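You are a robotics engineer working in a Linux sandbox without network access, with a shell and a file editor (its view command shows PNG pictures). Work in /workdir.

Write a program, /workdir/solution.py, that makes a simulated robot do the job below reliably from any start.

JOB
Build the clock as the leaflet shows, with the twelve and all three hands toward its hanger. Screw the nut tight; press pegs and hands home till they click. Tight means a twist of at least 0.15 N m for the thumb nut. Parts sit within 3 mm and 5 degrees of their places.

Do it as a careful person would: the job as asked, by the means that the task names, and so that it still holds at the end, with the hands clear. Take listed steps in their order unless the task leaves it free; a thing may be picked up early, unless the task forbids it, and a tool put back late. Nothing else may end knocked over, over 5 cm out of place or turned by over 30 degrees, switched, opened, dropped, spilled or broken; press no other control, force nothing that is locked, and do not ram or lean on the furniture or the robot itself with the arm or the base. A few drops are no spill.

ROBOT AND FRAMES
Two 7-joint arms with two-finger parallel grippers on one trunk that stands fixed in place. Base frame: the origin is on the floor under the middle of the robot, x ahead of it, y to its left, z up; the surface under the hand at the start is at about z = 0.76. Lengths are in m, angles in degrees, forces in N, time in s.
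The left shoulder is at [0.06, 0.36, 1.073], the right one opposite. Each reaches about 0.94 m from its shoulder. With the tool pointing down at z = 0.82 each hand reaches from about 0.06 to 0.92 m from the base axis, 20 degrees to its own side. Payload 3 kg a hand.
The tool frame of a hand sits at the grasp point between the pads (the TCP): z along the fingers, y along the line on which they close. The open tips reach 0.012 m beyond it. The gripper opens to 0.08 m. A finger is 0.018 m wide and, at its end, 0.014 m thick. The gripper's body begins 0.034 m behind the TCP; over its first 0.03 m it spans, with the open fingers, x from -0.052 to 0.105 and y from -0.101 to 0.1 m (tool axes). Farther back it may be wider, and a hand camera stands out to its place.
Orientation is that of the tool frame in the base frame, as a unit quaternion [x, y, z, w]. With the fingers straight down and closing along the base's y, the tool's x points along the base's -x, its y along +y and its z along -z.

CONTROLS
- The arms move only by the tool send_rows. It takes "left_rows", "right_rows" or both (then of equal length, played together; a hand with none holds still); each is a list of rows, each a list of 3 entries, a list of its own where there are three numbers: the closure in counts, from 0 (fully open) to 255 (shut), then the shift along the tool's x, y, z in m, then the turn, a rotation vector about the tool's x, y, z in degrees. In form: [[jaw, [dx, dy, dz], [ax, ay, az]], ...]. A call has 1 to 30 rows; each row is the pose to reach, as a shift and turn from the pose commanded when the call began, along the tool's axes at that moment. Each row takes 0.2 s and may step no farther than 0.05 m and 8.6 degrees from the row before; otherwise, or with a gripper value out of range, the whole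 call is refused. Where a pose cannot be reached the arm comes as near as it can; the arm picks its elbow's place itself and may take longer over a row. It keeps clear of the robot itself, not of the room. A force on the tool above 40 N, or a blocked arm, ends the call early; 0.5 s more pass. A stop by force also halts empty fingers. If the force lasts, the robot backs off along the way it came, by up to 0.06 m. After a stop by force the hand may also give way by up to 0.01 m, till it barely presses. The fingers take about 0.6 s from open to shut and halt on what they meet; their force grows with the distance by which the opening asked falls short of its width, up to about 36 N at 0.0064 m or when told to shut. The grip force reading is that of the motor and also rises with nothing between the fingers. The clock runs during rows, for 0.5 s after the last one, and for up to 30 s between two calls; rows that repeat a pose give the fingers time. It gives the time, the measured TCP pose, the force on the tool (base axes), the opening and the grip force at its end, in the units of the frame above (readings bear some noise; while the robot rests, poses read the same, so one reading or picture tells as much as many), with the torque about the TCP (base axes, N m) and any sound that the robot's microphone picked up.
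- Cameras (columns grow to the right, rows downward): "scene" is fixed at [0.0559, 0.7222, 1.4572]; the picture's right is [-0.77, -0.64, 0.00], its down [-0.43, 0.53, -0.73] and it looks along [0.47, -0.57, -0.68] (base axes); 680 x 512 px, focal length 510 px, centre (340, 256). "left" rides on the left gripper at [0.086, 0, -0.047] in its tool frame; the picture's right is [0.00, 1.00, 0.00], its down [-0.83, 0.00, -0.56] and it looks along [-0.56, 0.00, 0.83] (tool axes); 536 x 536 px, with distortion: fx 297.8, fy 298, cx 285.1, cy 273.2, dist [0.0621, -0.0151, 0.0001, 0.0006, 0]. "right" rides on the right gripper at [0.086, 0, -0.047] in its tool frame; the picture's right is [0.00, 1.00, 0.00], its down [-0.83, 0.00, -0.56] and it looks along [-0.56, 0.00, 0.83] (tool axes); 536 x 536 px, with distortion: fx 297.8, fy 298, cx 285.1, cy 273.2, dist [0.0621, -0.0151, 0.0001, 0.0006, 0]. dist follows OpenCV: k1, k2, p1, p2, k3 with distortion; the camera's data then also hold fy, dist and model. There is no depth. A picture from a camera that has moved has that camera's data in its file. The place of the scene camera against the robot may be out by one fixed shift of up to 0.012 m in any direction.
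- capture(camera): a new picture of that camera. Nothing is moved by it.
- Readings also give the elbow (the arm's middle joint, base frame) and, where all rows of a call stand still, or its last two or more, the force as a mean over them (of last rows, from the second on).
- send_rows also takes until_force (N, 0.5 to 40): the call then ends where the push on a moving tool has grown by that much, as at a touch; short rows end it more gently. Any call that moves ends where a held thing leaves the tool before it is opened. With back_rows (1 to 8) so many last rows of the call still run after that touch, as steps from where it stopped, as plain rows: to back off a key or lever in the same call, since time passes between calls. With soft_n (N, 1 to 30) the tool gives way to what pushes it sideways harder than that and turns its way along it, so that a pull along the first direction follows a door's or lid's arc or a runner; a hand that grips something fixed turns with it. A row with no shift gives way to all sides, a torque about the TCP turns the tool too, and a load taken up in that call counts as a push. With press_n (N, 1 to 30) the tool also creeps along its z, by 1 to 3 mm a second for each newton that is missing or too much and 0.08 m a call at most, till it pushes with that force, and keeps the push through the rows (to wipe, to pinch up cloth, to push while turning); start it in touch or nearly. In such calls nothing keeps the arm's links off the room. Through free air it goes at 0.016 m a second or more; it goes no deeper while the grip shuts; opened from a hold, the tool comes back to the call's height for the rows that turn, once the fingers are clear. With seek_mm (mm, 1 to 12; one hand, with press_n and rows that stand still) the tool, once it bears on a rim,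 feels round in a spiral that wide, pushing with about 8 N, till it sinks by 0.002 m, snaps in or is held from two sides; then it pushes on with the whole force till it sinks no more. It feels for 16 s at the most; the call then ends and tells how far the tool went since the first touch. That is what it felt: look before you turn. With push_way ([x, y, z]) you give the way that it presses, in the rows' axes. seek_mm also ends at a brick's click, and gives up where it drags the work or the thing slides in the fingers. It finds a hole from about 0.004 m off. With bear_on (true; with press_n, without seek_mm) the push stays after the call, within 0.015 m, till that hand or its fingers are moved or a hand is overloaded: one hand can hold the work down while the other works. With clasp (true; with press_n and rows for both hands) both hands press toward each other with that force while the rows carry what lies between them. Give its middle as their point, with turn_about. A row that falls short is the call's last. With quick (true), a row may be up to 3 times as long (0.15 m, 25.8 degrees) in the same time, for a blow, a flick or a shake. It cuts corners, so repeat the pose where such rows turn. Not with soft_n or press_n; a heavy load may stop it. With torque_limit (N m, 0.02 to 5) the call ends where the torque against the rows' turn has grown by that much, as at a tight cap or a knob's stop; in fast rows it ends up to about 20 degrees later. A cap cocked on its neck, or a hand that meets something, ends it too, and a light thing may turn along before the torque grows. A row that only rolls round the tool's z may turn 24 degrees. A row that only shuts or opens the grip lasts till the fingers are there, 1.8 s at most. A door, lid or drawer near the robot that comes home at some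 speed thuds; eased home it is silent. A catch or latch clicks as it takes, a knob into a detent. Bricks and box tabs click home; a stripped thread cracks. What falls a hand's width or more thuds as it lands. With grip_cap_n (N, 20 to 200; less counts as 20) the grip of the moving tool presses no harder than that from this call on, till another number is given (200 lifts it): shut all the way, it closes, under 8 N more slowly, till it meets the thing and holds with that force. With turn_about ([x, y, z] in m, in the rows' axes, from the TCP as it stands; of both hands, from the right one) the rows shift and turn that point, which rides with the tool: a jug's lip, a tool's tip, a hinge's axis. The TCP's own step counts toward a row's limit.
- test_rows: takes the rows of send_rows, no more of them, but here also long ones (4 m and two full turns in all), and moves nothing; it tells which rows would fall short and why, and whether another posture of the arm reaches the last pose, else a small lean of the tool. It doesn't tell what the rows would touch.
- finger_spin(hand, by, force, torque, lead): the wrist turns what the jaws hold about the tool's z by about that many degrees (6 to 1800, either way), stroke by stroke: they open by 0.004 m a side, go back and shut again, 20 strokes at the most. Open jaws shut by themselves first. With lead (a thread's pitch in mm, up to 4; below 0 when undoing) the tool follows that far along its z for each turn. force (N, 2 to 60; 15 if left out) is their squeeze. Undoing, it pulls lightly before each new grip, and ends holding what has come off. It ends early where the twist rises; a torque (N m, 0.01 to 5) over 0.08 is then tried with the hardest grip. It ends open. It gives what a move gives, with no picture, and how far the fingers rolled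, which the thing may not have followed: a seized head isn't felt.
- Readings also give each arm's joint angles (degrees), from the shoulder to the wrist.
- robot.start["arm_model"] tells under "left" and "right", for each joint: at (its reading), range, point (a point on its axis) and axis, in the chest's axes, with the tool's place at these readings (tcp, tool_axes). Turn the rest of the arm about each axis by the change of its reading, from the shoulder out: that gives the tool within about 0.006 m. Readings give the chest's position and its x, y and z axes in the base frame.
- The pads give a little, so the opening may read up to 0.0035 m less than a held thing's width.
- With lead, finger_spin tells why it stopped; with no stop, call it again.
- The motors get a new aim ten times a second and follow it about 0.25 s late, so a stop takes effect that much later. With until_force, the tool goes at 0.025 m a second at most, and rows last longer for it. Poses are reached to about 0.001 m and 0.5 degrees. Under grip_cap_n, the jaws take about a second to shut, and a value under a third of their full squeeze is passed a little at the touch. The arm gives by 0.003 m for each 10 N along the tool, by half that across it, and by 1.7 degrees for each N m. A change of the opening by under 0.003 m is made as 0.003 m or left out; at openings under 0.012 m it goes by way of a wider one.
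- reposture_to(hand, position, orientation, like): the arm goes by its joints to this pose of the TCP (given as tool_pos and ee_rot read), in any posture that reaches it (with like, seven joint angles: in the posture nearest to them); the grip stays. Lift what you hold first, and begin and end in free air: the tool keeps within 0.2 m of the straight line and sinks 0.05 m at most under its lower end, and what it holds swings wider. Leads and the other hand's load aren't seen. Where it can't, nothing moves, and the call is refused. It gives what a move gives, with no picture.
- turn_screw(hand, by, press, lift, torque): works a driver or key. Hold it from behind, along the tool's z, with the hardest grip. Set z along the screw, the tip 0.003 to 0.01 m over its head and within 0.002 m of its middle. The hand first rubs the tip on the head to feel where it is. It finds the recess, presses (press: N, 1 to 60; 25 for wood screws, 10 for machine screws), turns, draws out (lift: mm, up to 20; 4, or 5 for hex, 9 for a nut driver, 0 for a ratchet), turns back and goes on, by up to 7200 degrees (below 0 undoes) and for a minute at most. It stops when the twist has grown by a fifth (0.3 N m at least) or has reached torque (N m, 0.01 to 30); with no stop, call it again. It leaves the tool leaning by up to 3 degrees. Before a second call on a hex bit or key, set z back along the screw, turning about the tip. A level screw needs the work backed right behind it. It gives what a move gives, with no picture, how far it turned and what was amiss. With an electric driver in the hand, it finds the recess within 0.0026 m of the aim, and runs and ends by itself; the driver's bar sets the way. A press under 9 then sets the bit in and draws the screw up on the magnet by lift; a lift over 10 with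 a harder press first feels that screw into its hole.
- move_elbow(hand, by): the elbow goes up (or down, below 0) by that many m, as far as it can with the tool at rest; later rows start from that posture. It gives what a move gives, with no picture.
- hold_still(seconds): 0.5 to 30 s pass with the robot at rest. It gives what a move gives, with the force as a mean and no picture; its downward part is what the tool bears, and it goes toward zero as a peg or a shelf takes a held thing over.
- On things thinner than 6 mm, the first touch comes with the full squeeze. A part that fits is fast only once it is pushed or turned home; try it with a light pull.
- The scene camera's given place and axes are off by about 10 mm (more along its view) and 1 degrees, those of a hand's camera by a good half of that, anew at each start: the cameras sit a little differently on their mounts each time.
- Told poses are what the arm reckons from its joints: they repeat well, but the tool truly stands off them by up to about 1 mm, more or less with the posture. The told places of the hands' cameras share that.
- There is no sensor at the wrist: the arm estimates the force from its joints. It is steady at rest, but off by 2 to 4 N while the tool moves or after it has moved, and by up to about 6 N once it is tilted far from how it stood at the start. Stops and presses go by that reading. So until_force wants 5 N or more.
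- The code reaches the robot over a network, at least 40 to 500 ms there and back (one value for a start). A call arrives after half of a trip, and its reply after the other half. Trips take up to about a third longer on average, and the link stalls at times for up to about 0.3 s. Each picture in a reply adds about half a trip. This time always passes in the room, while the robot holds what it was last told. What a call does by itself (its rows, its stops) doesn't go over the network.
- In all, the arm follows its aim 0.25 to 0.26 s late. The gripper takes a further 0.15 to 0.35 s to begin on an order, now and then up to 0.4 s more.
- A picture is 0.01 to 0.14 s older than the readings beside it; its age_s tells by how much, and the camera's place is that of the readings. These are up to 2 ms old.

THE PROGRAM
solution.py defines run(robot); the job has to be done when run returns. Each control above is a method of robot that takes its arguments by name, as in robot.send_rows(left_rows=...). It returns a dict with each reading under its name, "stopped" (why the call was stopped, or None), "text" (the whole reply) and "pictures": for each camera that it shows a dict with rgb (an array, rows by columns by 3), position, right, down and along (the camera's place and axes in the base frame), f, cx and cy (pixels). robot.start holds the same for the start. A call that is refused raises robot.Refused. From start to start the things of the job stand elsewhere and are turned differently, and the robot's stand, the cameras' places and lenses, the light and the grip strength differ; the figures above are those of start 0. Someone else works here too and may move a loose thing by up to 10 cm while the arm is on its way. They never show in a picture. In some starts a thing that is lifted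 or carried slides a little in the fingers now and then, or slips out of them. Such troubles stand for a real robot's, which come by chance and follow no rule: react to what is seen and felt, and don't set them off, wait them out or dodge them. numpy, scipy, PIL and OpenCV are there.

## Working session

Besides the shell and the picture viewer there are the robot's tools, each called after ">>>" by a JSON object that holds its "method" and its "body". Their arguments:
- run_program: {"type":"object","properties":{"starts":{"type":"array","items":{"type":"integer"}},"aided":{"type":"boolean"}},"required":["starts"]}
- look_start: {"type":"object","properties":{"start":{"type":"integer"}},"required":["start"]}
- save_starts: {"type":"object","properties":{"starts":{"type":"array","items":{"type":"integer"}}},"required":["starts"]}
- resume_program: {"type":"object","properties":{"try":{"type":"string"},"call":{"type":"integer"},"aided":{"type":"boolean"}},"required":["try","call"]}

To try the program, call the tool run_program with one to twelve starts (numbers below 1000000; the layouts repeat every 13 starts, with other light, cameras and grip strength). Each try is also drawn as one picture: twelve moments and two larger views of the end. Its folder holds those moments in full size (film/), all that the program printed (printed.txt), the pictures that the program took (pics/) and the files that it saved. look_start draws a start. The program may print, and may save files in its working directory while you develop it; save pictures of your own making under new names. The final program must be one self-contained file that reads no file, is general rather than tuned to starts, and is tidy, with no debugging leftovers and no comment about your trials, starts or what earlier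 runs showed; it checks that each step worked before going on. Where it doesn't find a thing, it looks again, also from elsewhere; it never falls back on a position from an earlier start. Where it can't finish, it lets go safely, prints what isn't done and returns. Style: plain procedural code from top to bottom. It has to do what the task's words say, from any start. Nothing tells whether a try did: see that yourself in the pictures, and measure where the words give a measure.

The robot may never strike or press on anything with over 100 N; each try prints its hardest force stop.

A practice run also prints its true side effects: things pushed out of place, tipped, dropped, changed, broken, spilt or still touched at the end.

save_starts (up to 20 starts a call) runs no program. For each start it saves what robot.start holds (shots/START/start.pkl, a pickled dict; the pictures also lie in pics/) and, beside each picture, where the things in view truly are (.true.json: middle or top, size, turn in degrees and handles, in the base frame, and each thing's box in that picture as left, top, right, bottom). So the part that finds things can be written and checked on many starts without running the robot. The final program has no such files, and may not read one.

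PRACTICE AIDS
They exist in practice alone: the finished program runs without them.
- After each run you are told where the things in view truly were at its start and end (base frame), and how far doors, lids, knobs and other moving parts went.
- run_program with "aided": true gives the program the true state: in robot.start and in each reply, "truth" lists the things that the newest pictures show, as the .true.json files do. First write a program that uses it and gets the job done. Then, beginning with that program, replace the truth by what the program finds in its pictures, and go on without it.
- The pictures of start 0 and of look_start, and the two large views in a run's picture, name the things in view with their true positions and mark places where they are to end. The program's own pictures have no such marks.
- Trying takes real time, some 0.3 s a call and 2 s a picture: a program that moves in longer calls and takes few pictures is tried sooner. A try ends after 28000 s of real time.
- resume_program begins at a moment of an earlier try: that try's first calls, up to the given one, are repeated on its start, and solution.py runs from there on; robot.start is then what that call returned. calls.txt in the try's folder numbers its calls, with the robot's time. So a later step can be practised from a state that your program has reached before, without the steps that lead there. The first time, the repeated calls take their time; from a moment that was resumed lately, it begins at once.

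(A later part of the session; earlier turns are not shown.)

```bash
cd /workdir; cat dev/src/a_base.py dev/src/b_camera.py
```

```text
"""Build the wall clock of the leaflet with two arms and their hand cameras.

Lengths are in metres, angles in degrees and forces in newtons. A pose is a position ("at") and
a rotation matrix ("axes") in the base frame. The board frame has its origin on the work mat,
under the middle of the peg tray.
"""
import cv2
import numpy as np
from numpy.linalg import norm
from scipy import ndimage
from scipy.optimize import least_squares
from scipy.spatial.transform import Rotation

X, Y, Z = np.eye(3)
ARMS = ('right', 'left')
OTHER = {'left': 'right', 'right': 'left'}
SIDE = {'left': 1, 'right': -1}

FINGER_TIP = 0.012      # how far the tips reach beyond the TCP
FULL_OPENING = 0.08
TOUCH = 7               # force that ends a guarded move

robot_state = {}        # the robot, its newest readings and its arm model
arms = {}               # for each arm: commanded pose, jaw, camera calibration, load
board = {}              # the board frame and what is known of the clock
parts = []              # the loose parts as they were last seen


class Setback(Exception):
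    """A step went wrong in a way that another attempt may put right."""


# ---------------------------------------------------------------- geometry

def unit(vector):
    return vector / norm(vector)


def turn(axis, degrees):
    return cv2.Rodrigues(np.radians(degrees) * np.asarray(axis, float))[0]


def rotation_vector(axes):
    return Rotation.from_matrix(axes).as_rotvec(degrees=True)


def attitude(yaw, pitch=0, roll=0):
    """Tool axes. All zero: fingers down, camera toward the robot. Pitch lifts the camera."""
    return turn(Z, yaw) @ np.diag([-1., 1., -1.]) @ turn(Y, pitch) @ turn(X, roll)


def align(start, end):
    """The least rotation that takes one direction into another."""
    axis = np.cross(start, end)
    if norm(axis) < 1e-9:
        return np.eye(3) if start @ end > 0 else turn(X, 180)
    return turn(unit(axis), angle_between(start, end))


def angle_between(first, second):
    return np.degrees(np.arccos(np.clip(unit(first) @ unit(second), -1, 1)))


def heading(vector):
    return np.degrees(np.arctan2(vector[1], vector[0]))


def wrap(degrees, period=360):
    return (degrees + period / 2) % period - period / 2


def level(vector):
    return vector * [1, 1, 0]


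def at_height(point, height):
    """The point straight above or below, so high over the mat."""
    return np.array([point[0], point[1], board['at'][2] + height])


def from_board(x, y, z):
    return board['at'] + board['axes'] @ [x, y, z]


def to_board(points):
    return (points - board['at']) @ board['axes']


def grid_points(xs, ys, zs):
    return np.stack(np.meshgrid(xs, ys, zs), -1).reshape(-1, 3)


# ---------------------------------------------------------------- readings and kinematics

def call(control, **arguments):
    robot = robot_state['robot']
    try:
        reply = getattr(robot, control)(**arguments)
    except robot.Refused as refusal:
        raise Setback(f'{control} was refused: {refusal}') from None
    robot_state['readings'].update(reply)
    robot_state['clicks'] += any(word in line for line in reply.get('text', '').splitlines()
                                 if line.startswith('heard') for word in ('snap', 'click'))
    return reply


def reading(arm, name):
    return np.array(robot_state['readings'][f'{arm}_{name}'])


def tool_pose(arm):
    return reading(arm, 'tool_pos'), Rotation.from_quat(reading(arm, 'ee_rot')).as_matrix()


def forward(arm, joints):
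    """The tool pose for these joint angles, with a point on each joint's axis and that axis."""
    model = robot_state['model'][arm]
    rotation, shift = robot_state['chest_axes'], robot_state['chest_at']
    points, axes = [], []
    for point, axis, rest, angle in zip(model['point'], model['axis'], model['at'], joints):
        points.append(rotation @ point + shift)
        axes.append(rotation @ axis)
        step = turn(axes[-1], angle - rest)
        rotation, shift = step @ rotation, step @ (shift - points[-1]) + points[-1]
    tool_axes = rotation @ np.transpose(model['tool_axes'])
    return rotation @ model['tcp'] + shift, tool_axes, np.array(points), np.array(axes)


def refine_joints(arm, joints, at, axes):
    """Joint angles near the given ones that reach the pose, the third joint held; or None."""
    joints = np.array(joints, float)
    free = [0, 1, 3, 4, 5, 6]
    for _ in range(25):
        tool_at, tool_axes, points, joint_axes = forward(arm, joints)
        error = np.r_[at - tool_at, 0.3 * cv2.Rodrigues(axes @ tool_axes.T)[0].ravel()]
        if np.abs(error).max() < 3e-4:
            return joints
        slopes = np.r_[np.cross(joint_axes, tool_at - points).T, 0.3 * joint_axes.T][:, free]
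        step = np.degrees(np.linalg.solve(slopes.T @ slopes + 1e-4 * np.eye(6), slopes.T @ error))
        joints[free] += step * min(1, 20 / np.abs(step).max())
    return None


def within_range(arm, joints, spare=4):
    low, high = np.transpose(robot_state['model'][arm]['range'])
    return joints is not None and bool(np.all((joints > low + spare) & (joints < high - spare)))


def solve_joints(arm, at, axes, swing=0):
    """The elbow-up posture for a pose, with the third joint at `swing`; None if out of reach."""
    shoulder = forward(arm, robot_state['model'][arm]['at'])[2][0]
    bearing = heading(at - shoulder)
    lean = rotation_vector(align(-Z, axes[:, 2]))
    upright = align(axes[:, 2], -Z) @ axes
    roll = -SIDE[arm] * (bearing - heading(-upright[:, 0]))
    joints = np.array([-SIDE[arm] * bearing, 20, 0, 130, 0, 30, wrap(roll + 45) - 45])
    easy = shoulder + 0.5 * unit(level(at - shoulder)) + (at[2] - shoulder[2]) * Z
    for share in np.linspace(0, 1, 3 + int(norm(lean) / 25)):
        joints[2] = swing * share
        joints = refine_joints(arm, joints, easy + share * (at - easy), turn(lean, share) @ upright)
        if joints is None:
            return None
    joints[6] = wrap(joints[6] + 45) - 45
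    return joints if within_range(arm, joints) else None


# ---------------------------------------------------------------- short moves

def jaw_count(opening):
    return int(round(255 * (1 - opening / FULL_OPENING)))


def adopt_pose(arm):
    """Take the measured pose for the commanded one, as after a stop or a press."""
    arms[arm]['at'], arms[arm]['axes'] = tool_pose(arm)


def move(arm, at, axes=None, opening=None, step=0.04, **limits):
    """Move the tool in a straight line. Returns the robot's reply."""
    state = arms[arm]
    if opening is not None:
        state['jaw'] = jaw_count(opening)
    if axes is not None:
        state['aim'] = axes
    shift = state['axes'].T @ (at - state['at'])
    spin = rotation_vector(state['axes'].T @ state['aim'])
    count = int(np.clip(np.ceil(max(norm(shift) / step, norm(spin) / 8)), 1, 30))
    rows = [[state['jaw'], (shift * k / count).tolist(), (spin * k / count).tolist()]
            for k in range(1, count + 1)]
    reply = call('send_rows', **{f'{arm}_rows': rows}, **limits)
    adopt_pose(arm)
    if not reply['stopped'] and norm(state['at'] - at) < 0.003:
        state['at'], state['axes'] = at, state['aim']
    return reply


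def stand(arm, count=1, **limits):
    """Send rows that keep the pose, for the fingers or for a press."""
    rows = [[arms[arm]['jaw'], [0, 0, 0], [0, 0, 0]]] * count
    reply = call('send_rows', **{f'{arm}_rows': rows}, **limits)
    if reply['stopped'] or 'press_n' in limits:
        adopt_pose(arm)
    return reply


def set_opening(arm, opening):
    """Open or shut the fingers. Returns the gap that they then have."""
    arms[arm]['jaw'] = jaw_count(opening)
    stand(arm)
    return float(reading(arm, 'finger_gap'))


def back_off(arm, distance):
    """Draw the tool back along its own axis."""
    return move(arm, arms[arm]['at'] - distance * arms[arm]['aim'][:, 2])


# ---------------------------------------------------------------- cameras

CAMERA_AT = np.array([0.086, 0, -0.047])


def told_axes(picture):
    left, _, right = np.linalg.svd(np.transpose([picture['right'], picture['down'], picture['along']]))
    return left @ right


def look(arm):
    """Take a picture with this arm's camera. Its told place also gives the settled tool pose."""
    state = arms[arm]
    picture = call('capture', camera=arm)['pictures'][arm]
    state['axes'] = told_axes(picture) @ state['mount'].T
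    state['at'] = picture['position'] - state['axes'] @ CAMERA_AT - state['offset']
    view = {'arm': arm, 'at': state['at'], 'axes': state['axes'],
            'rgb': cv2.GaussianBlur(picture['rgb'].astype(np.float32), (0, 0), 0.7),
            'focal': np.array([picture['f'], picture.get('fy', picture['f'])]),
            'centre': np.array([picture['cx'], picture['cy']]),
            'warp': np.array(picture.get('dist', np.zeros(5))),
            'gap': float(reading(arm, 'finger_gap'))}
    view['open'] = beside_fingers(view)
    return view


def camera_pose(view, calibration=None):
    """Where the camera was; the calibration is a shift and a turn from its told mount."""
    state = arms[view['arm']]
    calibration = state['calibration'] if calibration is None else calibration
    return (view['at'] + view['axes'] @ (CAMERA_AT + calibration[:3]),
            view['axes'] @ turn(calibration[3:], 1) @ state['mount'])


def project(view, points, calibration=None):
    eye, axes = camera_pose(view, calibration)
    local = (points - eye) @ axes
    depth = np.maximum(local[..., 2], 1e-3)
    x, y = np.clip(local[..., 0] / depth, -1.5, 1.5), np.clip(local[..., 1] / depth, -1.5, 1.5)
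    k1, k2, p1, p2, k3 = view['warp']
    r2 = x * x + y * y
    radial = 1 + r2 * (k1 + r2 * (k2 + r2 * k3))
    bent = np.stack([x * radial + 2 * p1 * x * y + p2 * (r2 + 2 * x * x),
                     y * radial + p1 * (r2 + 2 * y * y) + 2 * p2 * x * y], -1)
    return bent * view['focal'] + view['centre']


def beside_fingers(view):
    """A mask of the picture that is 0 where the gripper's own fingers are."""
    mask = np.ones(view['rgb'].shape[:2], np.uint8)
    inner = view['gap'] / 2
    pad = grid_points([-0.0095, 0.0095], [inner, inner + 0.016], [-0.014, 0.012])
    knuckle = np.r_[grid_points([-0.012, 0.012], [inner + 0.004, inner + 0.019], [-0.004]),
                    grid_points([-0.016, 0.016], [inner + 0.002, inner + 0.034], [-0.034, -0.06])]
    for side in (-1, 1):
        for piece in (pad, knuckle):
            corners = project(view, view['at'] + (piece * [1, side, 1]) @ view['axes'].T)
            cv2.fillConvexPoly(mask, cv2.convexHull(np.round(corners).astype(np.int32)), 0)
    return mask


def sample(view, points):
    """White-balanced colours at a grid of points, and whether each point is in sight."""
    pixels = project(view, points).astype(np.float32)
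    colours = cv2.remap(view['rgb'], pixels, None, cv2.INTER_LINEAR, borderMode=cv2.BORDER_REPLICATE)
    seen = cv2.remap(view['open'], pixels, None, cv2.INTER_NEAREST) > 0
    return colours * arms[view['arm']]['balance'], seen


def plane_points(centre, axes, half, step):
    """A grid in the plane of the first two axes: rows run along the first one."""
    rows, columns = (np.arange(-round(h / step), round(h / step) + 1) * step
                     for h in np.broadcast_to(half, 2))
    return centre + rows[:, None, None] * axes[:, 0] + columns[None, :, None] * axes[:, 1]


def tints(colours):
    """Log brightness, and how much redder than green and greener than blue."""
    red, green, blue = np.moveaxis(np.log(colours + 8), -1, 0)
    return green, red - green, green - blue


def ramp(values, low, high):
    return np.clip((values - low) / (high - low), 0, 1)


def disc(radius):
    size = 2 * int(round(radius)) + 1
    return cv2.getStructuringElement(cv2.MORPH_ELLIPSE, (size, size))


def colour_mask(colours, seen, colour, step):
    """How much each sample looks like a part of this colour, from 0 to 1."""
    light, redness, yellowness = tints(colours)
    if colour == 'gold':
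        mask = ramp(yellowness - np.abs(redness), 0.1, 0.42) * ramp(colours[..., 0] - colours[..., 2], 12, 28)
    elif colour == 'red':
        mask = ramp(redness - 1.5 * np.abs(yellowness), 0.17, 0.5)
    elif colour == 'blue':
        mask = ramp(-yellowness, 0.25, 0.55)
    else:
        # Shadows are dark too, but they keep the mat's green.
        size = 2 * int(0.017 / step) + 1
        shade = cv2.morphologyEx(light, cv2.MORPH_CLOSE, np.ones((size, size), np.uint8)) - light
        not_green = cv2.GaussianBlur(np.clip(redness - yellowness, -0.1, 0.15), (0, 0), 1)
        mask = (ramp(shade * (1 + 4 * not_green), 0.5, 1) * ramp(redness + yellowness, 0.4, 0.25)
                * ramp(-yellowness, 0.45, 0.3))
    mask = (mask * seen).astype(np.float32)
    if colour != 'black':
        # A glint has no colour, but lies between coloured sides.
        bridged = cv2.morphologyEx(mask, cv2.MORPH_CLOSE, disc(0.0025 / step))
        mask = np.where(colours.max(-1) > 215, bridged, mask)
    return mask


def fill_holes(mask):
    solid = mask > 0.5
    return np.where(ndimage.binary_erosion(ndimage.binary_fill_holes(solid), iterations=2), 1, mask)


def blobs(mask, points, smallest, largest, step):
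    """The middles of the round blobs in a mask whose diameter lies in this range."""
    count, labels, stats, _ = cv2.connectedComponentsWithStats(mask.astype(np.uint8))
    found = []
    for label in range(1, count):
        diameter = 2 * np.sqrt(stats[label, cv2.CC_STAT_AREA] / np.pi) * step
        span = stats[label, 2:4].max() * step
        if smallest < diameter < largest and span < 1.15 * diameter + step:
            found.append(points[labels == label].mean(0))
    return found


def dark_spots(view, centre, axes, half):
    """The peg holes that show in a light, flat face."""
    step = 0.0004
    points = plane_points(centre, axes, half, step)
    colours, seen = sample(view, points)
    light = colours.mean(-1)
    size = 2 * int(0.008 / step) + 1
    face = cv2.morphologyEx(light, cv2.MORPH_CLOSE, np.ones((size, size), np.uint8))
    return blobs((light < 0.63 * face) | ~seen, points, 0.004, 0.0085, step)
```

```bash
cd /workdir; cat dev/src/c_shapes.py dev/src/d_room.py
```

```text
# ---------------------------------------------------------------- outlines of the parts

def lathe(*profile):
    """A convex body of revolution about z, from (radius, height) pairs in millimetres."""
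    around = np.linspace(0, 2 * np.pi, 20, endpoint=False)
    return np.concatenate([np.c_[r * np.cos(around), r * np.sin(around), np.full(20, z)]
                           for r, z in profile]) / 1000


def blade(height, *profile):
    """A flat, convex strip along x, from (distance, half width) pairs in millimetres."""
    return np.array([[x, side * half, height + rise] for x, half in profile
                     for side in (-1, 1) for rise in (0, 1)]) / 1000


# Each part's frame lies in the middle of its head or hub: z is up on the clock, x along a blade.
PEG_HEAD = lathe((7, -6), (7, 3), (4.5, 6))
PEG_CAP = lathe((7, 3), (4.5, 6))        # an upright peg's sides look dark
PEG = [PEG_HEAD, lathe((3, -6), (3, -12), (2, -13))]
HUB = lathe((7.5, -4.5), (7.5, 4.5))
WHITE_STEP = lathe((2.8, 59), (2.8, 69))        # on the shaft; it hides the gold behind it
KINDS = {
    'rubber washer': {'colour': 'black', 'width': 0.026, 'height': 0.003,
                      'shape': [lathe((13, -1.5), (13, 1.5))]},
    'brass washer': {'colour': 'gold', 'width': 0.024, 'height': 0.002,
                     'shape': [lathe((12, -1), (12, 1))]},
    'nut': {'colour': 'gold', 'width': 0.027, 'height': 0.009,
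            'shape': [lathe((13, -4.5), (13, 4.5))]},
    'red peg': {'colour': 'red', 'width': 0.014, 'height': 0.012, 'shape': PEG},
    'gold peg': {'colour': 'gold', 'width': 0.014, 'height': 0.012, 'shape': PEG},
    'hour hand': {'colour': 'black', 'width': 0.015, 'height': 0.009,
                  'shape': [HUB, blade(-4.5, (0, 2), (30, 1.8)),
                            blade(-4.5, (26, 1.5), (36, 5.5), (50, 0))]},
    'minute hand': {'colour': 'black', 'width': 0.015, 'height': 0.009,
                    'shape': [HUB, blade(-4.5, (0, 2), (50, 1.6)),
                              blade(-4.5, (45, 1.5), (58, 4), (80, 0))]},
    'second hand': {'colour': 'red', 'width': 0.013, 'height': 0.010,
                    'shape': [lathe((6.5, -5), (6.5, 3), (3, 5)), blade(-5, (0, 2), (70, 1.3), (84, 0))]},
    'dial': {'colour': 'blue', 'width': 0.042, 'height': 0.010,
             'shape': [lathe((21, -5), (21, 5)), lathe((95, -13), (95, -5))]},
}
POINTERS = ('hour hand', 'minute hand', 'second hand')
LOOK_ALIKES = {'nut': 'brass washer', 'brass washer': 'nut',
               'hour hand': 'minute hand', 'minute hand': 'hour hand',
               'red peg': 'second hand', 'second hand': 'red peg'}
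STEM_WIDTH, PEG_LENGTH = 0.006, 0.019
# How high over the mat the middle of each part sits on the shaft.
SEATS = {'rubber washer': 0.0275, 'dial': 0.042, 'brass washer': 0.048, 'nut': 0.053,
         'hour hand': 0.063, 'minute hand': 0.073, 'second hand': 0.083}
# A blurred edge shows in a mask as this power of the share that the part fills.
EDGE_POWER = {'gold': 2.7, 'red': 2.3, 'black': 1.2}


def reach_of(shape):
    return max(norm(piece, axis=1).max() for piece in shape)


def make_patch(view, centre, colour, half, step):
    """The colour mask round a point, as a small pinhole camera aimed at that point sees it."""
    eye, camera_axes = camera_pose(view)
    distance = norm(centre - eye)
    along = (centre - eye) / distance
    right = unit(np.cross(camera_axes[:, 1], along))
    down = np.cross(along, right)
    points = plane_points(centre, np.c_[down, right], half, step)
    colours, seen = sample(view, points)
    mask = fill_holes(colour_mask(colours, seen, colour, step))
    seen &= ~hidden(eye, points, centre, colour)
    grain = max(distance / view['focal'][0], 0.0005)
    blur = max(0.7, 0.8 * grain / step)
    return {'eye': eye, 'axes': np.c_[right, down, along], 'scale': distance / step, 'step': step,
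            'mask': mask * seen, 'seen': seen,
            'response': np.linspace(0, 1, 256, dtype=np.float32) ** EDGE_POWER[colour],
            'blur': cv2.getGaussianKernel(2 * int(2.5 * blur + 0.5) + 1, blur),
            'weight': float(0.5 * np.sqrt(step * 0.0005) / grain)}


def silhouette(patch, shape, at, axes):
    """The mask that a shape in this pose would give."""
    size, fine = len(patch['mask']), 2
    canvas = np.zeros((size * fine, size * fine), np.uint8)
    for piece in shape:
        local = (piece @ axes.T + at - patch['eye']) @ patch['axes']
        pixels = local[:, :2] / local[:, 2:] * patch['scale'] * fine + (size * fine - 1) / 2
        hull = cv2.convexHull(np.round(16 * pixels).astype(np.int32))
        cv2.fillConvexPoly(canvas, hull, 0 if piece is WHITE_STEP else 255, shift=4)
    drawn = cv2.resize(canvas, (size, size), interpolation=cv2.INTER_AREA)
    drawn = cv2.sepFilter2D(drawn, -1, patch['blur'], patch['blur'])
    return cv2.LUT(drawn, patch['response']) * patch['seen']


def mismatch(patches, shape, at, axes):
    return np.concatenate([(silhouette(patch, shape, at, axes) - patch['mask']).ravel() * patch['weight']
                           for patch in patches])


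def overlap(patches, shape, at, axes):
    """How well the masks agree with a pose close to its outline, from 0 to 1."""
    both = either = 1e-9
    for patch in patches:
        drawn = silhouette(patch, shape, at, axes)
        near = cv2.dilate((drawn > 0.2).astype(np.uint8), disc(0.003 / patch['step']))
        both += np.minimum(drawn, patch['mask']).sum() * patch['weight']
        either += (np.maximum(drawn, patch['mask']) * near).sum() * patch['weight']
    return both / either if either > 1 else 0


def fit_pose(patches, shape, at, axes, slack, frame=np.eye(3), rounds=8):
    """Move a shape till it matches the patches. Returns its pose and what is left unexplained.

    `slack` tells how far it may be from the given pose: three shifts and three turns along the
    axes of `frame`. Where it is 0 the pose is held.
    """
    slack = np.array(slack, float)
    free = np.flatnonzero(slack)
    probes = np.repeat([patches[0]['step'], np.degrees(patches[0]['step'] / reach_of(shape))], 3)

    def pose(change):
        return at + frame @ change[:3], turn(frame @ change[3:], 1) @ axes

    def residuals(change):
        return np.r_[mismatch(patches, shape, *pose(change)), change[free] / slack[free]]

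    change = np.zeros(6)
    left = residuals(change)
    for _ in range(rounds):
        slopes = np.array([residuals(change + probe / 2) - residuals(change - probe / 2)
                           for probe in np.diag(probes)[free]])
        step = np.zeros(6)
        step[free] = -np.linalg.solve(slopes @ slopes.T, slopes @ left) * probes[free]
        share, tried = min(((k, residuals(change + k * step)) for k in (0.5, 1, 2.5)),
                           key=lambda option: option[1] @ option[1])
        if tried @ tried > left @ left - 0.02:
            break
        change, left = change + share * step, tried
    return (*pose(change), float(left @ left))


# ---------------------------------------------------------------- what stands in the way

TABLE_HEIGHT = 0.76
# Heights over the mat, and outlines in the board frame as (x, y, half length, half width, radius).
TABLE_TOP, TRAY_TOP, POST_TOP, CASE_RIM, DIAL_FACE = -0.009, 0.010, 0.009, 0.029, 0.037
HANGER_TOP, MOVEMENT_TOP, DIAL_HUB_TOP, THREAD_TOP, SHAFT_TOP = 0.026, 0.026, 0.047, 0.059, 0.083
TABLE_EDGE, TABLE_END, MAT_EDGE = -0.228, -0.388, -0.21
TABLE = (TABLE_EDGE + 1, TABLE_END + 1, 1, 1, 0)
MAT = (MAT_EDGE + 0.165, 0.225, 0.165, 0.42, 0)
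TRAY = (0, 0, 0.0625, 0.085, 0)
POSTS = ((0.015, -0.145), (-0.045, -0.145))
WALL = (0, -1.43, 2, 1, 0)
SHELF = (0.78, 0.69, 0.5, 1, 0)     # the back of the table, where tall things stand
FURNITURE_LEEWAY = -0.02            # wall, shelf and leaflet are reckoned this much too large
DIAL_RADIUS, HOLE_RING = 0.095, 0.072
TRAY_HOLES = grid_points([-0.044, 0, 0.044], [-0.066, -0.022, 0.022, 0.066], [0])
DIAL_HOLES = np.array([turn(Z, -30 * hour) @ X * HOLE_RING for hour in range(12)])


def post(point, radius, top, margin):
    """An upright cylinder round a point, as a solid: outline, top and the room to leave it."""
    return (*to_board(point)[:2], 0, 0, radius, top, margin)


def height_of(point):
    return to_board(point)[..., 2]


def supports():
    """The solids on which a part can lie."""
    solids = [(*TABLE, TABLE_TOP, 0.0008), (*MAT, 0, 0.0008), (*TRAY, TRAY_TOP, 0.0012)]
    if 'face' in board:
        solids.append(post(board['face'], DIAL_RADIUS, DIAL_FACE, 0.0008))
    for part in parts:
        if part['kind'] == 'dial':
            solids.append(post(part['at'], DIAL_RADIUS, height_of(part['at']) - 0.005, 0.0012))
    return solids


def part_solids(part, with_body=True):
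    kind, at, axes = KINDS[part['kind']], part['at'], part['axes']
    upright = abs(axes[2, 2]) > 0.8
    solids = []
    if with_body:
        radius = kind['width'] / 2 + (0 if upright else 0.0015)
        top = height_of(at) + (kind['height'] if upright else kind['width']) / 2
        solids.append(post(at, radius, top, 0.001))
        if 'peg' in part['kind']:
            stem = at - 0.0105 * axes[:, 2]
            solids.append(post(stem, 0.004, height_of(stem) + 0.003, 0.001))
    if part['kind'] in POINTERS:
        for distance in np.r_[0.01, 0.014, 0.018, np.arange(0.024, reach_of(kind['shape']), 0.007)]:
            spot, half = at + axes @ [distance, 0, 0.0005 - kind['height'] / 2], 0.002 if distance < 0.02 else 0.004
            solids.append(post(spot, half, height_of(spot) + (0.0005 if upright else half), 0.0008))
    return solids


def obstacles(target=None):
    """All solids on the board but for the body of the part that is to be gripped."""
    shaft = board['shaft']
    solids = supports() + [(*spot, 0, 0, 0.006, POST_TOP + 0.008, 0.001) for spot in POSTS]
    solids += [post(shaft, 0.092, CASE_RIM, 0.003), post(shaft, 0.012, SHAFT_TOP, 0.005)]
    x, y, _ = to_board(shaft)
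    for dx, dy in ((0.1, 0), (-0.1, 0), (0, 0.1), (0, -0.1)):       # the chocks round the case
        solids.append((x + dx, y + dy, 0.007 if dx else 0.03, 0.007 if dy else 0.03, 0, HANGER_TOP, 0.003))
    solids.append(post(shaft + 0.113 * board['hanger'], 0.019, HANGER_TOP, 0.002))
    if 'face' in board:
        solids.append(post(shaft, 0.021, THREAD_TOP, 0.002))
        solids += [post(hole_at(hour), 0.007, DIAL_FACE + 0.012, 0.0015) for hour in board['pegs']]
    for part in parts:
        solids += part_solids(part, part is not target)
    return np.array(solids)


def hole_at(hour):
    return board['face'] + turn(Z, board['twelve']) @ DIAL_HOLES[hour % 12]


def outline_distance(local, solids):
    """For each point of the board frame and each solid, the level distance from its outline."""
    solids = np.asarray(solids)
    beyond = np.abs(local[..., None, :2] - solids[:, :2]) - solids[:, 2:4]
    return norm(np.maximum(beyond, 0), axis=-1) + np.minimum(beyond.max(-1), 0) - solids[:, 4]


def clearances(points, solids):
    """For each solid, the room that is left between it and the nearest of the points."""
    local = to_board(points)
    gaps = np.maximum(outline_distance(local, solids), local[:, 2:] - solids[:, 5])
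    return gaps.min(0) - solids[:, 6]


def room_to_furniture(points, radii=0):
    """The least distance from the wall, the back of the table and the leaflet's sloping stand."""
    local = to_board(points)
    x, y, z = local.T
    wall, shelf = outline_distance(local, [WALL, SHELF]).T
    leaflet = np.max([0.085 - y, 0.81 * (0.15 - x) + 0.58 * (z - TABLE_TOP), z - 0.27], axis=0)
    return np.min(np.min([wall - 0.02, np.maximum(shelf, z - 0.3), leaflet], axis=0) - radii)


def ground_height(point):
    solids = np.array(supports())
    under = outline_distance(to_board(point), solids) < 0
    return solids[under, 5].max(initial=TABLE_TOP)


def rays_to_height(eye, points, height):
    """Where the lines of sight through these points come down to a height over the mat."""
    drop = np.maximum(height_of(eye) - height_of(points), 1e-6)
    return eye + (points - eye) * ((height_of(eye) - height) / drop)[..., None]


def hidden(eye, points, centre, colour):
    """Which lines of sight tell nothing about a part at `centre`."""
    screens = [post(board['shaft'], 0.093, CASE_RIM, 0)] + supports()[2:]
    blocked = np.zeros(points.shape[:-1], bool)
    for solid in screens:
        if solid[5] > height_of(centre) and outline_distance(to_board(centre), [solid])[0] > -0.003:
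            on_top = to_board(rays_to_height(eye, points, solid[5]))
            blocked |= outline_distance(on_top, [solid])[..., 0] < 0
    if colour == 'black':
        blocked |= outline_distance(to_board(rays_to_height(eye, points, TABLE_TOP)), [TABLE])[..., 0] > 0.002
    return blocked


def gripper_points(opening):
    """Points all over the gripper, in the tool frame."""
    inner = opening / 2
    finger = np.r_[grid_points(np.linspace(-0.009, 0.009, 5), inner + np.linspace(0, 0.014, 4), [0.012]),
                   grid_points([-0.009, 0, 0.009], [inner, inner + 0.015], [0.004, -0.004]),
                   grid_points([-0.011, 0, 0.011], [inner + 0.012, inner + 0.022], [-0.016]),
                   grid_points([-0.012, 0, 0.012], [inner + 0.03], [-0.028])]
    return np.r_[finger, finger * [1, -1, 1],
                 grid_points(np.linspace(-0.032, 0.032, 5), np.linspace(-0.101, 0.101, 13), [-0.034]),
                 grid_points([-0.032, 0.032], [-0.101, 0.101], [-0.09]),
                 grid_points([-0.052], np.linspace(-0.04, 0.04, 5), [-0.06, -0.095]),
                 grid_points([0.07, 0.088, 0.105], [-0.016, 0, 0.016], [-0.03])]


def carried_points(arm):
    """Points on the gripper as it stands and on its load, in the tool frame."""
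    points = gripper_points(max(float(reading(arm, 'finger_gap')), 0.02))
    load = arms[arm]['load']
    if load:
        outline = np.concatenate(KINDS[load['kind']]['shape'])
        points = np.r_[points, outline @ load['axes'].T + load['at']]
    return points


def arm_balls(arm, joints):
    """Middles and radii of balls that fill the arm from the shoulder to the fingers."""
    at, axes, points, _ = forward(arm, joints)
    flange = at - 0.2 * axes[:, 2]
    links = np.r_[np.linspace(points[0], points[2], 4), np.linspace(points[3], points[4], 6), [flange]]
    hand = np.array([[0, 0, -0.13], [0, -0.065, -0.07], [0, 0, -0.07], [0, 0.065, -0.07],
                     [0.086, 0, -0.047], [0, 0, -0.01]])
    return (np.r_[links, hand @ axes.T + at],
            np.r_[[0.08] * 6, [0.07] * 5, 0.055, 0.045, 0.05, 0.045, 0.025, 0.03])


def room_for_links(arm, joints):
    middles, radii = arm_balls(arm, joints)
    return room_to_furniture(middles[:12], radii[:12]) if 'at' in board else 1


def room_between(arm, joints, other_joints):
    (mine, my_radii), (its, its_radii) = arm_balls(arm, joints), arm_balls(OTHER[arm], other_joints)
    return np.min(norm(mine[:, None] - its, axis=2) - my_radii[:, None] - its_radii)


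# ---------------------------------------------------------------- long moves

def posture_for(arm, at, axes, swings=(0, -25, 25)):
    """A posture for the pose that keeps the arm's links off the furniture, or None."""
    for swing in swings:
        joints = solve_joints(arm, at, axes, swing)
        if joints is not None and room_for_links(arm, joints) > 0:
            return joints
    return None


def joint_path(stops):
    path = [stops[0]]
    for start, end in zip(stops, stops[1:]):
        path += list(np.linspace(start, end, 3 + int(np.abs(end - start).max() / 5))[1:])
    return path


def keeps_room(rooms, wanted):
    """Whether a path has the wanted room all along, or about as much as its ends have."""
    return min(rooms) > min(wanted, rooms[0] - 0.002, rooms[-1] - 0.002)


def clear_of_things(arm, path):
    points = carried_points(arm)
    solids = obstacles() if 'at' in board else None
    rooms = []
    for joints in path:
        at, axes, _, _ = forward(arm, joints)
        placed = points @ axes.T + at
        if solids is None:
            rooms.append(placed[:, 2].min() - 0.95)
        else:
            rooms.append(min(clearances(placed, solids).min(), room_to_furniture(placed),
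                             room_for_links(arm, joints)))
    return keeps_room(rooms, 0.018)


def clear_of_arm(arm, path, other_joints, wanted=0.05):
    rooms = [room_between(arm, joints, other_joints) for joints in path]
    return min(rooms) > min(wanted, rooms[0] - 0.002)


def routes(arm, goal):
    """Lists of postures that lead to the goal clear of all things, the shortest first."""
    start = reading(arm, 'joint angles')

    def raised(joints, rise):
        at, axes, _, _ = forward(arm, joints)
        inward = -0.4 * rise * unit(level(at - forward(arm, joints)[2][0])) * (joints[3] < 100)
        return refine_joints(arm, joints, at + rise * Z + inward, axes)

    options = [[]]
    for rise in (0.05, 0.12, 0.25):
        above_start, above_goal = raised(start, rise), raised(goal, rise)
        options += [[above_goal], [above_start], [above_start, above_goal]]
    for stops in options:
        if all(within_range(arm, stop, 1) for stop in stops):
            path = joint_path([start, *stops, goal])
            if clear_of_things(arm, path):
                yield [*stops, goal], path


def check_load(arm, reply):
    """Raise a setback if the part has left the fingers."""
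    load = arms[arm]['load']
    if load and ('left the tool' in (reply['stopped'] or '')
                 or reading(arm, 'finger_gap') < min(load['width'] - 0.0035, 0.7 * load['width'])):
        arms[arm]['load'] = None
        raise Setback(f'the {load["kind"]} slipped out of the fingers')


def follow(arm, stops):
    """Go from posture to posture. A way that the robot refuses is tried in shorter pieces."""
    for joints in stops:
        at, axes, _, _ = forward(arm, joints)
        try:
            reply = call('reposture_to', hand=arm, position=at.tolist(), like=joints.tolist(),
                         orientation=Rotation.from_matrix(axes).as_quat().tolist())
        except Setback:
            start = reading(arm, 'joint angles')
            if np.abs(joints - start).max() > 12:
                follow(arm, [(start + joints) / 2, joints])
                continue
            reply = move(arm, at, axes, step=0.02)
        adopt_pose(arm)
        arms[arm]['aim'] = arms[arm]['axes']
        check_load(arm, reply)
        if reply['stopped'] or norm(arms[arm]['at'] - at) > 0.01:
            raise Setback(f'the {arm} arm did not get where it was sent')


def rest_postures(arm):
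    spots = ([0.42, 0.36, 1.06], [0.42, 0.39, 1.22], [0.36, 0.39, 1.42])
    return [solve_joints(arm, spot * np.array([1, SIDE[arm], 1]), attitude(0)) for spot in spots]


def step_aside(arm, goal):
    """Move an arm to a resting posture, if there is a way past the other one."""
    for stops, path in routes(arm, goal):
        if clear_of_arm(arm, path, reading(OTHER[arm], 'joint angles')):
            follow(arm, stops)
            return True
    return False


def travel(arm, joints, axes, company=False):
    """Go through free air to a posture. The other arm makes room, unless its company is wanted."""
    other = OTHER[arm]
    for stops, path in routes(arm, joints):
        if clear_of_arm(arm, path, reading(other, 'joint angles'), 0.01 if company else 0.05) or any(
                clear_of_arm(arm, path, rest) and step_aside(other, rest)
                for rest in ([] if company else rest_postures(other))):
            follow(arm, stops)
            arms[arm]['aim'] = axes
            return
    raise Setback(f'there is no free way for the {arm} arm')


def carry(arm, at, **limits):
    """A straight move that must end with the load still in the fingers."""
    reply = move(arm, at, **limits)
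    check_load(arm, reply)
    return reply
```

```bash
cd /workdir; cat dev/src/e_find.py
```

```text
# ---------------------------------------------------------------- finding the board

def view_pose(target, distance, yaw, pitch):
    """The tool pose from which the hand camera looks at a point."""
    axes = attitude(yaw, pitch)
    return target - axes @ (distance * np.array([-0.56, 0, 0.83]) + CAMERA_AT), axes


def look_from(arm, poses, furniture=0.008):
    """Take a picture from the first of these poses that is free and in reach; None if none is."""
    points = carried_points(arm)
    for at, axes in poses:
        placed = points @ axes.T + at
        if 'at' in board and (clearances(placed, obstacles()).min() < 0.008 or room_to_furniture(placed) < furniture):
            continue
        joints = posture_for(arm, at, axes)
        if joints is not None:
            travel(arm, joints, axes)
            return look(arm)
    return None


def balance_white(views, points):
    """Scale a camera's colours so that the mat, seen at these points, is grey."""
    state = arms[views[0]['arm']]
    samples = [sample(view, points) for view in views]
    middle = np.median(np.concatenate([colours[seen] for colours, seen in samples]), axis=0)
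    state['balance'] = (state['balance'] * middle[1] / middle).astype(np.float32)


def spot_board(view):
    """Make out the peg tray and the case in an overhead picture. Returns whether both show."""
    step, mat_height = 0.002, TABLE_HEIGHT - TABLE_TOP
    points = plane_points(np.array([0.55, 0, mat_height + TRAY_TOP]), np.eye(3), (0.35, 0.55), step)
    balance_white([view], points[100:250, 100:400])
    colours, seen = sample(view, points)
    light, redness, yellowness = tints(colours)
    usual = np.median(light[100:250, 100:400][seen[100:250, 100:400]])
    wood = seen & (redness > 0.1) & (yellowness > 0.1) & (light > usual - 0.4)
    wood = cv2.morphologyEx(ndimage.binary_fill_holes(wood).astype(np.uint8), cv2.MORPH_OPEN, disc(7))
    brown = (seen & (redness > 0.1) & (light < usual - 0.15)).astype(np.float32)
    ring = disc(0.088 / step).astype(np.float32)
    roundness = cv2.filter2D(brown + np.float32(0.3) * ~seen, -1, ring / ring.sum(),
                             borderType=cv2.BORDER_CONSTANT)
    for outline in cv2.findContours(wood, cv2.RETR_EXTERNAL, cv2.CHAIN_APPROX_NONE)[0]:
        corners = points[outline[:, 0, 1], outline[:, 0, 0], :2].astype(np.float32)
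        centre, sides, slant = cv2.minAreaRect(corners)
        if np.abs(np.sort(sides) - [2 * TRAY[2], 2 * TRAY[3]]).max() < 0.015 and roundness.max() > 0.5:
            case = points[np.unravel_index(roundness.argmax(), roundness.shape)]
            axes = turn(Z, wrap(slant + (90 if sides[0] > sides[1] else 0), 180))
            board.update(at=np.array([*centre, mat_height]), axes=axes, hanger=axes[:, 0])
            board['shaft'] = at_height(rays_to_height(camera_pose(view)[0], case, CASE_RIM / 2), 0)
            return True
    return False


def find_board():
    for arm in ARMS:
        set_opening(arm, FULL_OPENING)
    for x, y in ((0.52, -0.06), (0.58, -0.15), (0.46, -0.1), (0.52, 0.04), (0.5, -0.3)):
        view = look_from('right', [(np.array([x, y, 1.11]), attitude(0, 30))])
        if view and spot_board(view):
            return
    raise Setback('the peg tray and the case are not in sight')


def fit_holes(views, pattern, at, yaw, slack, tolerance, calibration=None):
    """Fit a level pattern of holes to the dark spots in the views.

    `slack` tells how far x, y, z and yaw may change. With a calibration, that of the camera is
    fitted too. Returns position, yaw, calibration and the number of spots that agree.
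    """
    start = np.r_[at, yaw, [] if calibration is None else calibration]
    slack = np.r_[slack, [] if calibration is None else [0.02] * 3 + [2] * 3]
    half = np.abs(pattern[:, :2]).max(0) + tolerance + 0.008

    def holes(values):
        return pattern @ turn(Z, values[3]).T + values[:3]

    pixels = []
    for view in views:
        spots = np.reshape(dark_spots(view, at, turn(Z, yaw), half), (-1, 3))
        apart = norm(spots[:, None] - holes(start), axis=2)
        near = apart.min(1) < tolerance
        pixels.append((view, project(view, spots[near]), apart.argmin(1)[near]))

    def residuals(values):
        trial = None if calibration is None else values[4:]
        return np.concatenate([(project(view, holes(values)[which], trial) - seen).ravel() * 2
                               for view, seen, which in pixels] + [(values - start) / slack])

    fit = least_squares(residuals, start, loss='soft_l1', x_scale=slack)
    misses = norm(fit.fun[:-len(start)].reshape(-1, 2), axis=1) / 2
    return fit.x[:3], fit.x[3], fit.x[4:], int(np.sum(misses < 2))


def calibrate(arm):
    """Find how the camera sits on the hand, from the tray's holes seen from several sides.

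    The first arm fixes the board frame; the other one's readings are shifted to agree with it.
    """
    state, views, offsets = arms[arm], [], []
    set_opening(arm, FULL_OPENING)
    for aside, yaw, pitch, distance in ((0.13, 0, 25, 0.24), (-0.13, 0, 25, 0.24), (0, -35, 10, 0.16),
                                        (0, 10, -5, 0.15), (0, 45, 32, 0.17), (0, 80, 0, 0.15), (0, 115, 22, 0.17)):
        target = from_board(0, aside if arm == ARMS[0] else max(aside, 0), TRAY_TOP)
        view = look_from(arm, [view_pose(target, distance, -SIDE[arm] * (yaw + extra), lean)
                               for extra in (0, 20, -20) for lean in (pitch, pitch / 2, 0)])
        if view:
            views.append(view)
            offsets.append(view['at'] - tool_pose(arm)[0])
    if len(views) < 4:
        raise Setback(f'the {arm} arm cannot look at the tray from enough sides')
    offset = np.mean(offsets, axis=0)
    for view in views:
        view['at'] = view['at'] - offset
    balance_white(views, plane_points(from_board(-0.13, -0.02, 0), board['axes'], (0.055, 0.14), 0.003))
    at, yaw = from_board(0, 0, TRAY_TOP), heading(board['axes'][:, 0])
    slack = [0.03, 0.03, 0.00002, 10 if arm == ARMS[0] else 0.02]
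    for tolerance in (0.021, 0.008, 0.002):
        at, yaw, state['calibration'], count = fit_holes(
            views, TRAY_HOLES, at, yaw, slack, tolerance, state['calibration'])
    if count < 4 * len(views):
        raise Setback(f'the {arm} camera does not make out the holes of the tray')
    if arm == ARMS[0]:
        board.update(at=at - TRAY_TOP * Z, axes=turn(Z, yaw))
    state['offset'] = state['offset'] + offset + level(at - board['at'])


# ---------------------------------------------------------------- finding the clock

def shaft_shape():
    """The shaft and what there is of gold round it at this stage, from the mat's level up."""
    fitted = board['fitted']
    foot = 47 if 'dial' in fitted else 29 if 'rubber washer' in fitted else 26
    rings = [piece + SEATS[name] * Z for name in ('brass washer', 'nut') if name in fitted
             for piece in KINDS[name]['shape']]
    return rings + [lathe((4, foot), (4, 59)), WHITE_STEP, lathe((1.5, 69), (1.5, 77))]


def screen_off(patch, shape, at, axes):
    """Leave out of a patch what this shape may cover."""
    covered = (silhouette(patch, shape, at, axes) > 0.1).astype(np.uint8)
    patch['seen'] = patch['seen'] & (cv2.dilate(covered, disc(0.0008 / patch['step'])) == 0)
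    patch['mask'] = patch['mask'] * patch['seen']


def locate_shaft(views, search=0.0):
    """Measure where the shaft stands. Returns whether the pictures bear it out."""
    shape, guess = shaft_shape(), board['shaft']
    patches = []
    for view in views:
        patch = make_patch(view, guess + 0.055 * Z, 'gold', 0.034 + search, 0.0004 + search / 40)
        load = arms[view['arm']]['load']
        if load:
            screen_off(patch, KINDS[load['kind']]['shape'], view['at'] + view['axes'] @ load['at'],
                       view['axes'] @ load['axes'])
        for name, seat in SEATS.items():
            if name in POINTERS and name in board['fitted']:
                screen_off(patch, KINDS[name]['shape'], guess + seat * Z, turn(Z, heading(board['hanger'])))
        patches.append(patch)
    span = np.linspace(-1, 1, 9) * max(search, 0.004)
    start = min(guess + grid_points(span, span, [0]),
                key=lambda at: np.sum(mismatch(patches, shape, at, np.eye(3)) ** 2))
    at, axes, _ = fit_pose(patches, shape, at_height(start, 0), np.eye(3), [0.01, 0.01, 0.0003, 0, 0, 0])
    found = overlap(patches, shape, at, axes) > 0.45
    if found:
        if 'face' in board:
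            board['face'] = board['face'] + level(at - guess)
        board['shaft'] = at
    return found


def locate_hanger(view):
    """Find the way from the shaft to the brass hanger. Returns whether it shows."""
    bearings = np.radians(np.arange(0, 360, 0.25))
    ways = np.c_[np.cos(bearings), np.sin(bearings), 0 * bearings]
    radii = np.linspace(0.097, 0.126, 30)
    colours, seen = sample(view, at_height(board['shaft'], HANGER_TOP) + ways[:, None] * radii[:, None])
    gold = colour_mask(colours, seen, 'gold', 0.001).mean(1)
    share = ndimage.uniform_filter1d(gold, 52, mode='wrap')
    near = ways @ ways[share.argmax()] > np.cos(np.radians(8.5))
    if share.max() < 0.5 or seen[near].mean() < 0.98:
        return False
    board['hanger'] = unit(gold[near] @ ways[near])
    return True


def flower_heading(views, face, yaw):
    """At which of twelve headings, 30 degrees apart, the blue flower is; None if glare hides it."""
    headings = yaw + np.arange(0, 360, 30)
    points = np.concatenate([plane_points(face + turn(Z, way) @ X * 0.038, np.eye(3), 0.008, 0.001)
                             for way in headings])
    blueness = np.zeros(12)
    for view in views:
        colours, seen = sample(view, points)
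        tint = np.where(seen, -tints(colours)[2], np.nan).reshape(12, -1).mean(1)
        if np.isfinite(tint).sum() > 3:
            blueness = np.fmax(blueness, tint - np.nanpercentile(tint, 70))
    second, first = np.sort(blueness)[-2:]
    return wrap(headings[blueness.argmax()]) if first > max(0.12, second + 0.07) else None


def measure_dial(views, face, expected=None):
    """The dial's pose from a rough place of its face, or None.

    The holes give its heading but for whole hours. The flower tells the twelve, or else the
    heading that is expected.
    """
    spots = [spot - face for view in views for spot in dark_spots(view, face, np.eye(3), 0.09)]
    phases = [np.exp(12j * np.radians(heading(spot))) for spot in spots if abs(norm(spot) - HOLE_RING) < 0.012]
    yaw = np.angle(np.sum(phases), deg=True) / 12
    for tolerance in (0.016, 0.003):
        face, yaw, _, count = fit_holes(views, DIAL_HOLES, face, yaw, [0.02, 0.02, 0.005, 20], tolerance)
    twelve = flower_heading(views, face, yaw)
    if twelve is None and expected is not None and abs(wrap(yaw - expected, 30)) < 6:
        twelve = expected + wrap(yaw - expected, 30)
    return (face + 0.005 * Z, turn(Z, twelve)) if count >= 6 and twelve is not None else None


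def spot_rim(views):
    """About where the face of the loose dial is, by its blue rim; or None."""
    step = 0.002
    points = plane_points(from_board(0, 0.25, 0.008), board['axes'], (0.35, 0.7), step)
    rim = disc(0.096 / step) - np.pad(disc(0.086 / step), 5)
    blue = np.max([colour_mask(*sample(view, points), 'blue', step) for view in views], axis=0)
    share = cv2.filter2D(blue, -1, rim / np.float32(rim.sum()), borderType=cv2.BORDER_CONSTANT)
    return points[np.unravel_index(share.argmax(), share.shape)] if share.max() > 0.12 else None


# ---------------------------------------------------------------- finding loose parts

def come_to_ground(eye, point):
    """The place on this line of sight that lies just over the tray, the mat or the like."""
    for top in sorted({solid[5] for solid in supports()}, reverse=True):
        spot = rays_to_height(eye, point, top + 0.005)
        if ground_height(spot) >= top:
            break
    return spot


def sightings_in(view, colour, centre, half):
    """Places where a patch of this colour is thick enough for a head or a hub, with its size."""
    step = 0.001
    points = plane_points(at_height(centre, 0.005), board['axes'], half, step)
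    mask = fill_holes(colour_mask(*sample(view, points), colour, step)) > 0.5
    depth = cv2.distanceTransform(mask.astype(np.uint8), cv2.DIST_L2, 5) * step
    peaks = (depth > 0.0036) & (depth < 0.022) & (depth >= cv2.dilate(depth, disc(6)) - 0.0003)
    labels, count = ndimage.label(peaks, np.ones((3, 3)))
    eye = camera_pose(view)[0]
    middles = np.round(ndimage.center_of_mass(peaks, labels, range(1, count + 1))).astype(int)
    return [(depth[row, column], come_to_ground(eye, points[row, column])) for row, column in middles]


def could_be_loose(spot):
    """Whether a part might lie here, and not a piece of the clock, the leaflet or the floor."""
    x, y, _ = to_board(spot)
    from_shaft = level(spot - board['shaft'])
    on_hanger = 0.08 < from_shaft @ board['hanger'] < 0.148 and norm(np.cross(from_shaft, board['hanger'])) < 0.02
    on_leaflet = x > 0.2 and y > 0.1
    seated = any(norm(level(spot - hole_at(hour))) < 0.011 for hour in board['pegs'])
    return (x > TABLE_EDGE - 0.003 and y > TABLE_END and norm(from_shaft) > 0.022
            and not (on_hanger or on_leaflet or seated))


def resting_poses(name, spot):
    """The ways in which such a part can lie at a place, as (shape, position, axes)."""
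    kind, ground = KINDS[name], ground_height(spot)
    shape = kind['shape']
    flat, side = (at_height(spot, ground + kind[size] / 2) for size in ('height', 'width'))
    if 'washer' in name:
        on_post = min(norm(to_board(spot)[:2] - centre) for centre in POSTS) < 0.008
        return [(shape, flat + on_post * POST_TOP * Z, np.eye(3))]
    if name == 'nut':
        return [(shape, flat, np.eye(3))] + [(shape, side, turn(Z, yaw) @ turn(Y, 90)) for yaw in range(0, 180, 30)]
    if 'peg' in name:
        poses = [(shape, side, turn(Z, yaw) @ turn(Y, 90)) for yaw in range(0, 360, 20)]
        poses += [(shape, side, turn(Z, yaw) @ turn(Y, 134)) for yaw in range(0, 360, 30)]     # on the bevel
        return poses + [([PEG_HEAD], flat, np.eye(3)) if ground > 0.005 else (shape, flat, turn(X, 180))]
    dip = np.degrees(kind['width'] / 2 / reach_of(shape))
    rolls = ((flat, np.eye(3)), (flat, turn(Y, 1.1 * dip) @ turn(X, 180)),
             (side, turn(Y, dip) @ turn(X, 90)), (side, turn(Y, dip) @ turn(X, -90)))
    return [(shape, at, turn(Z, yaw) @ roll) for yaw in range(0, 360, 5) for at, roll in rolls]


def grounds_near(spot):
    return {ground_height(spot + shift) for shift in grid_points([-0.014, 0, 0.014], [-0.014, 0, 0.014], [0])}


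def peg_kind(hour):
    return 'red peg' if hour % 3 == 0 else 'gold peg'


def still_loose(name):
    if 'peg' in name:
        return any(peg_kind(hour) == name for hour in range(1, 13) if hour not in board['pegs'])
    return name not in board['fitted']


def best_guess(views, colour, spot, uneven):
    """The kind and the resting pose that explain the views best, with that pose roughly fitted."""
    guesses = []
    for name, kind in KINDS.items():
        if kind['colour'] != colour or not still_loose(name):
            continue
        half = 0.094 if name in POINTERS else 0.028
        patches = [make_patch(view, spot, colour, half, 0.001) for view in views]
        blank = sum(np.sum((patch['mask'] * patch['weight']) ** 2) for patch in patches)
        tried = []
        for pose in sorted(resting_poses(name, spot), key=lambda pose: np.sum(mismatch(patches, *pose) ** 2)):
            if len(tried) < 6 and all(norm(rotation_vector(pose[2] @ other.T)) > 25 for other in tried):
                tried.append(pose[2])
                slack = [0.01, 0.01, 0.004 if uneven else 0.001, 1, 1, 30]
                at, axes, left = fit_pose(patches, *pose, slack, rounds=5)
                guesses.append((blank - left, name, pose, at, axes))
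    return max(guesses, key=lambda guess: guess[0])[1:] if guesses else None


def identify(views, colour, spot):
    """The part of this colour that best explains what the views show at a place; or None."""
    def in_sight(view):
        return sample(view, plane_points(spot, np.eye(3), 0.006, 0.003))[1].mean() > 0.7

    views = sorted(filter(in_sight, views), key=lambda view: norm(camera_pose(view)[0] - spot))[:3]
    grounds = grounds_near(spot)
    uneven = len(grounds) > 1
    guess = views and best_guess(views, colour, spot, uneven)
    if not guess:
        return None
    name, (shape, rest_at, rest_axes), at, axes = guess
    eye = camera_pose(views[0])[0]
    step = 0.0005 if norm(eye - spot) < 0.2 else 0.0008
    patches = [make_patch(view, at, colour, reach_of(shape) + 0.008, step) for view in views]
    axes = axes @ align(rest_axes[2], axes[2])
    at, axes, left = fit_pose(patches, shape, at, axes, [0.01, 0.01, 0.003 if uneven else 0.001, 0, 0, 30])
    leaning = fit_pose(patches, shape, at, axes, [0.01, 0.01, 0.003, 12, 12, 30])
    leans = left - leaning[2] > (0.15 if uneven else 0.4) * left and norm(rotation_vector(leaning[1] @ axes.T)) > 6
    if leans:
        at, axes, _ = leaning
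    quality = overlap(patches, shape, at, axes)
    # What a part rests on tells its height better than the pictures do.
    height = min((ground + height_of(rest_at) - ground_height(spot) for ground in grounds),
                 key=lambda height: abs(height - height_of(at)))
    if not leans and (len(views) == 1 or abs(height - height_of(at)) < 0.004):
        at = at_height(rays_to_height(eye, at, np.clip(height_of(at), height - 0.0015, height + 0.0015)), height)
    return {'kind': name, 'at': at, 'axes': axes, 'quality': quality} if quality > 0.5 else None


def covered_by_part(spot, found):
    solids = [solid for part in found for solid in part_solids(part)]
    return bool(solids) and outline_distance(to_board(spot), solids).min() < 0.004


def find_parts(views, colours, centre, half):
    """All loose parts of these colours that the views show in a stretch of the table."""
    found = []
    for colour in colours:
        sightings = [each for view in views for each in sightings_in(view, colour, centre, half)]
        tried, same_colour = [], []
        for _, spot in sorted(sightings, key=lambda sighting: -sighting[0]):
            fresh = all(norm(spot - other) > 0.006 for other in tried) and not covered_by_part(spot, same_colour)
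            if fresh and could_be_loose(spot):
                tried.append(spot)
                part = identify(views, colour, spot)
                if part and could_be_loose(part['at']) and not covered_by_part(part['at'], same_colour):
                    same_colour.append(part)
        found += same_colour
    return found


def survey(closely=False):
    """Look over the whole work place and list the loose parts anew. Returns the views."""
    if closely:
        stations = [(x, y, 0.24) for y in np.arange(-0.3, 0.7, 0.16) for x in (-0.14, 0.1)]
    else:
        stations = [(-0.04, y, 0.33) for y in (-0.2, -0.02, 0.17, 0.33, 0.52)]
    views = []
    for x, y, distance in stations:
        arm = 'right' if y < 0.2 else 'left'
        if reading(arm, 'finger_gap') < FULL_OPENING - 0.005:
            set_opening(arm, FULL_OPENING)
        views.append(look_from(arm, [view_pose(from_board(x + (30 - pitch) * 0.002, y, 0), distance, yaw, pitch)
                                     for yaw in (0, -40, 40) for pitch in (30, 20, 10, 0)]))
    views = [view for view in views if view]
    inspected = [part for part in parts if part.get('looks')]
    parts.clear()
    face = None if 'dial' in board['fitted'] else spot_rim(views)
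    if face is not None:
        pose = measure_dial(views, face)
        at, axes = pose or (face + 0.005 * Z, np.eye(3))
        parts.append({'kind': 'dial', 'at': at, 'axes': axes, 'twelve known': bool(pose)})
    for part in find_parts(views, ('gold', 'red', 'black'), from_board(0.03, 0.17, 0), (0.28, 0.64)):
        # What was seen from close by is trusted more, as long as the part has kept its place.
        parts.append(next((old for old in inspected if norm(old['at'] - part['at']) < 0.005), part))
    return views
```

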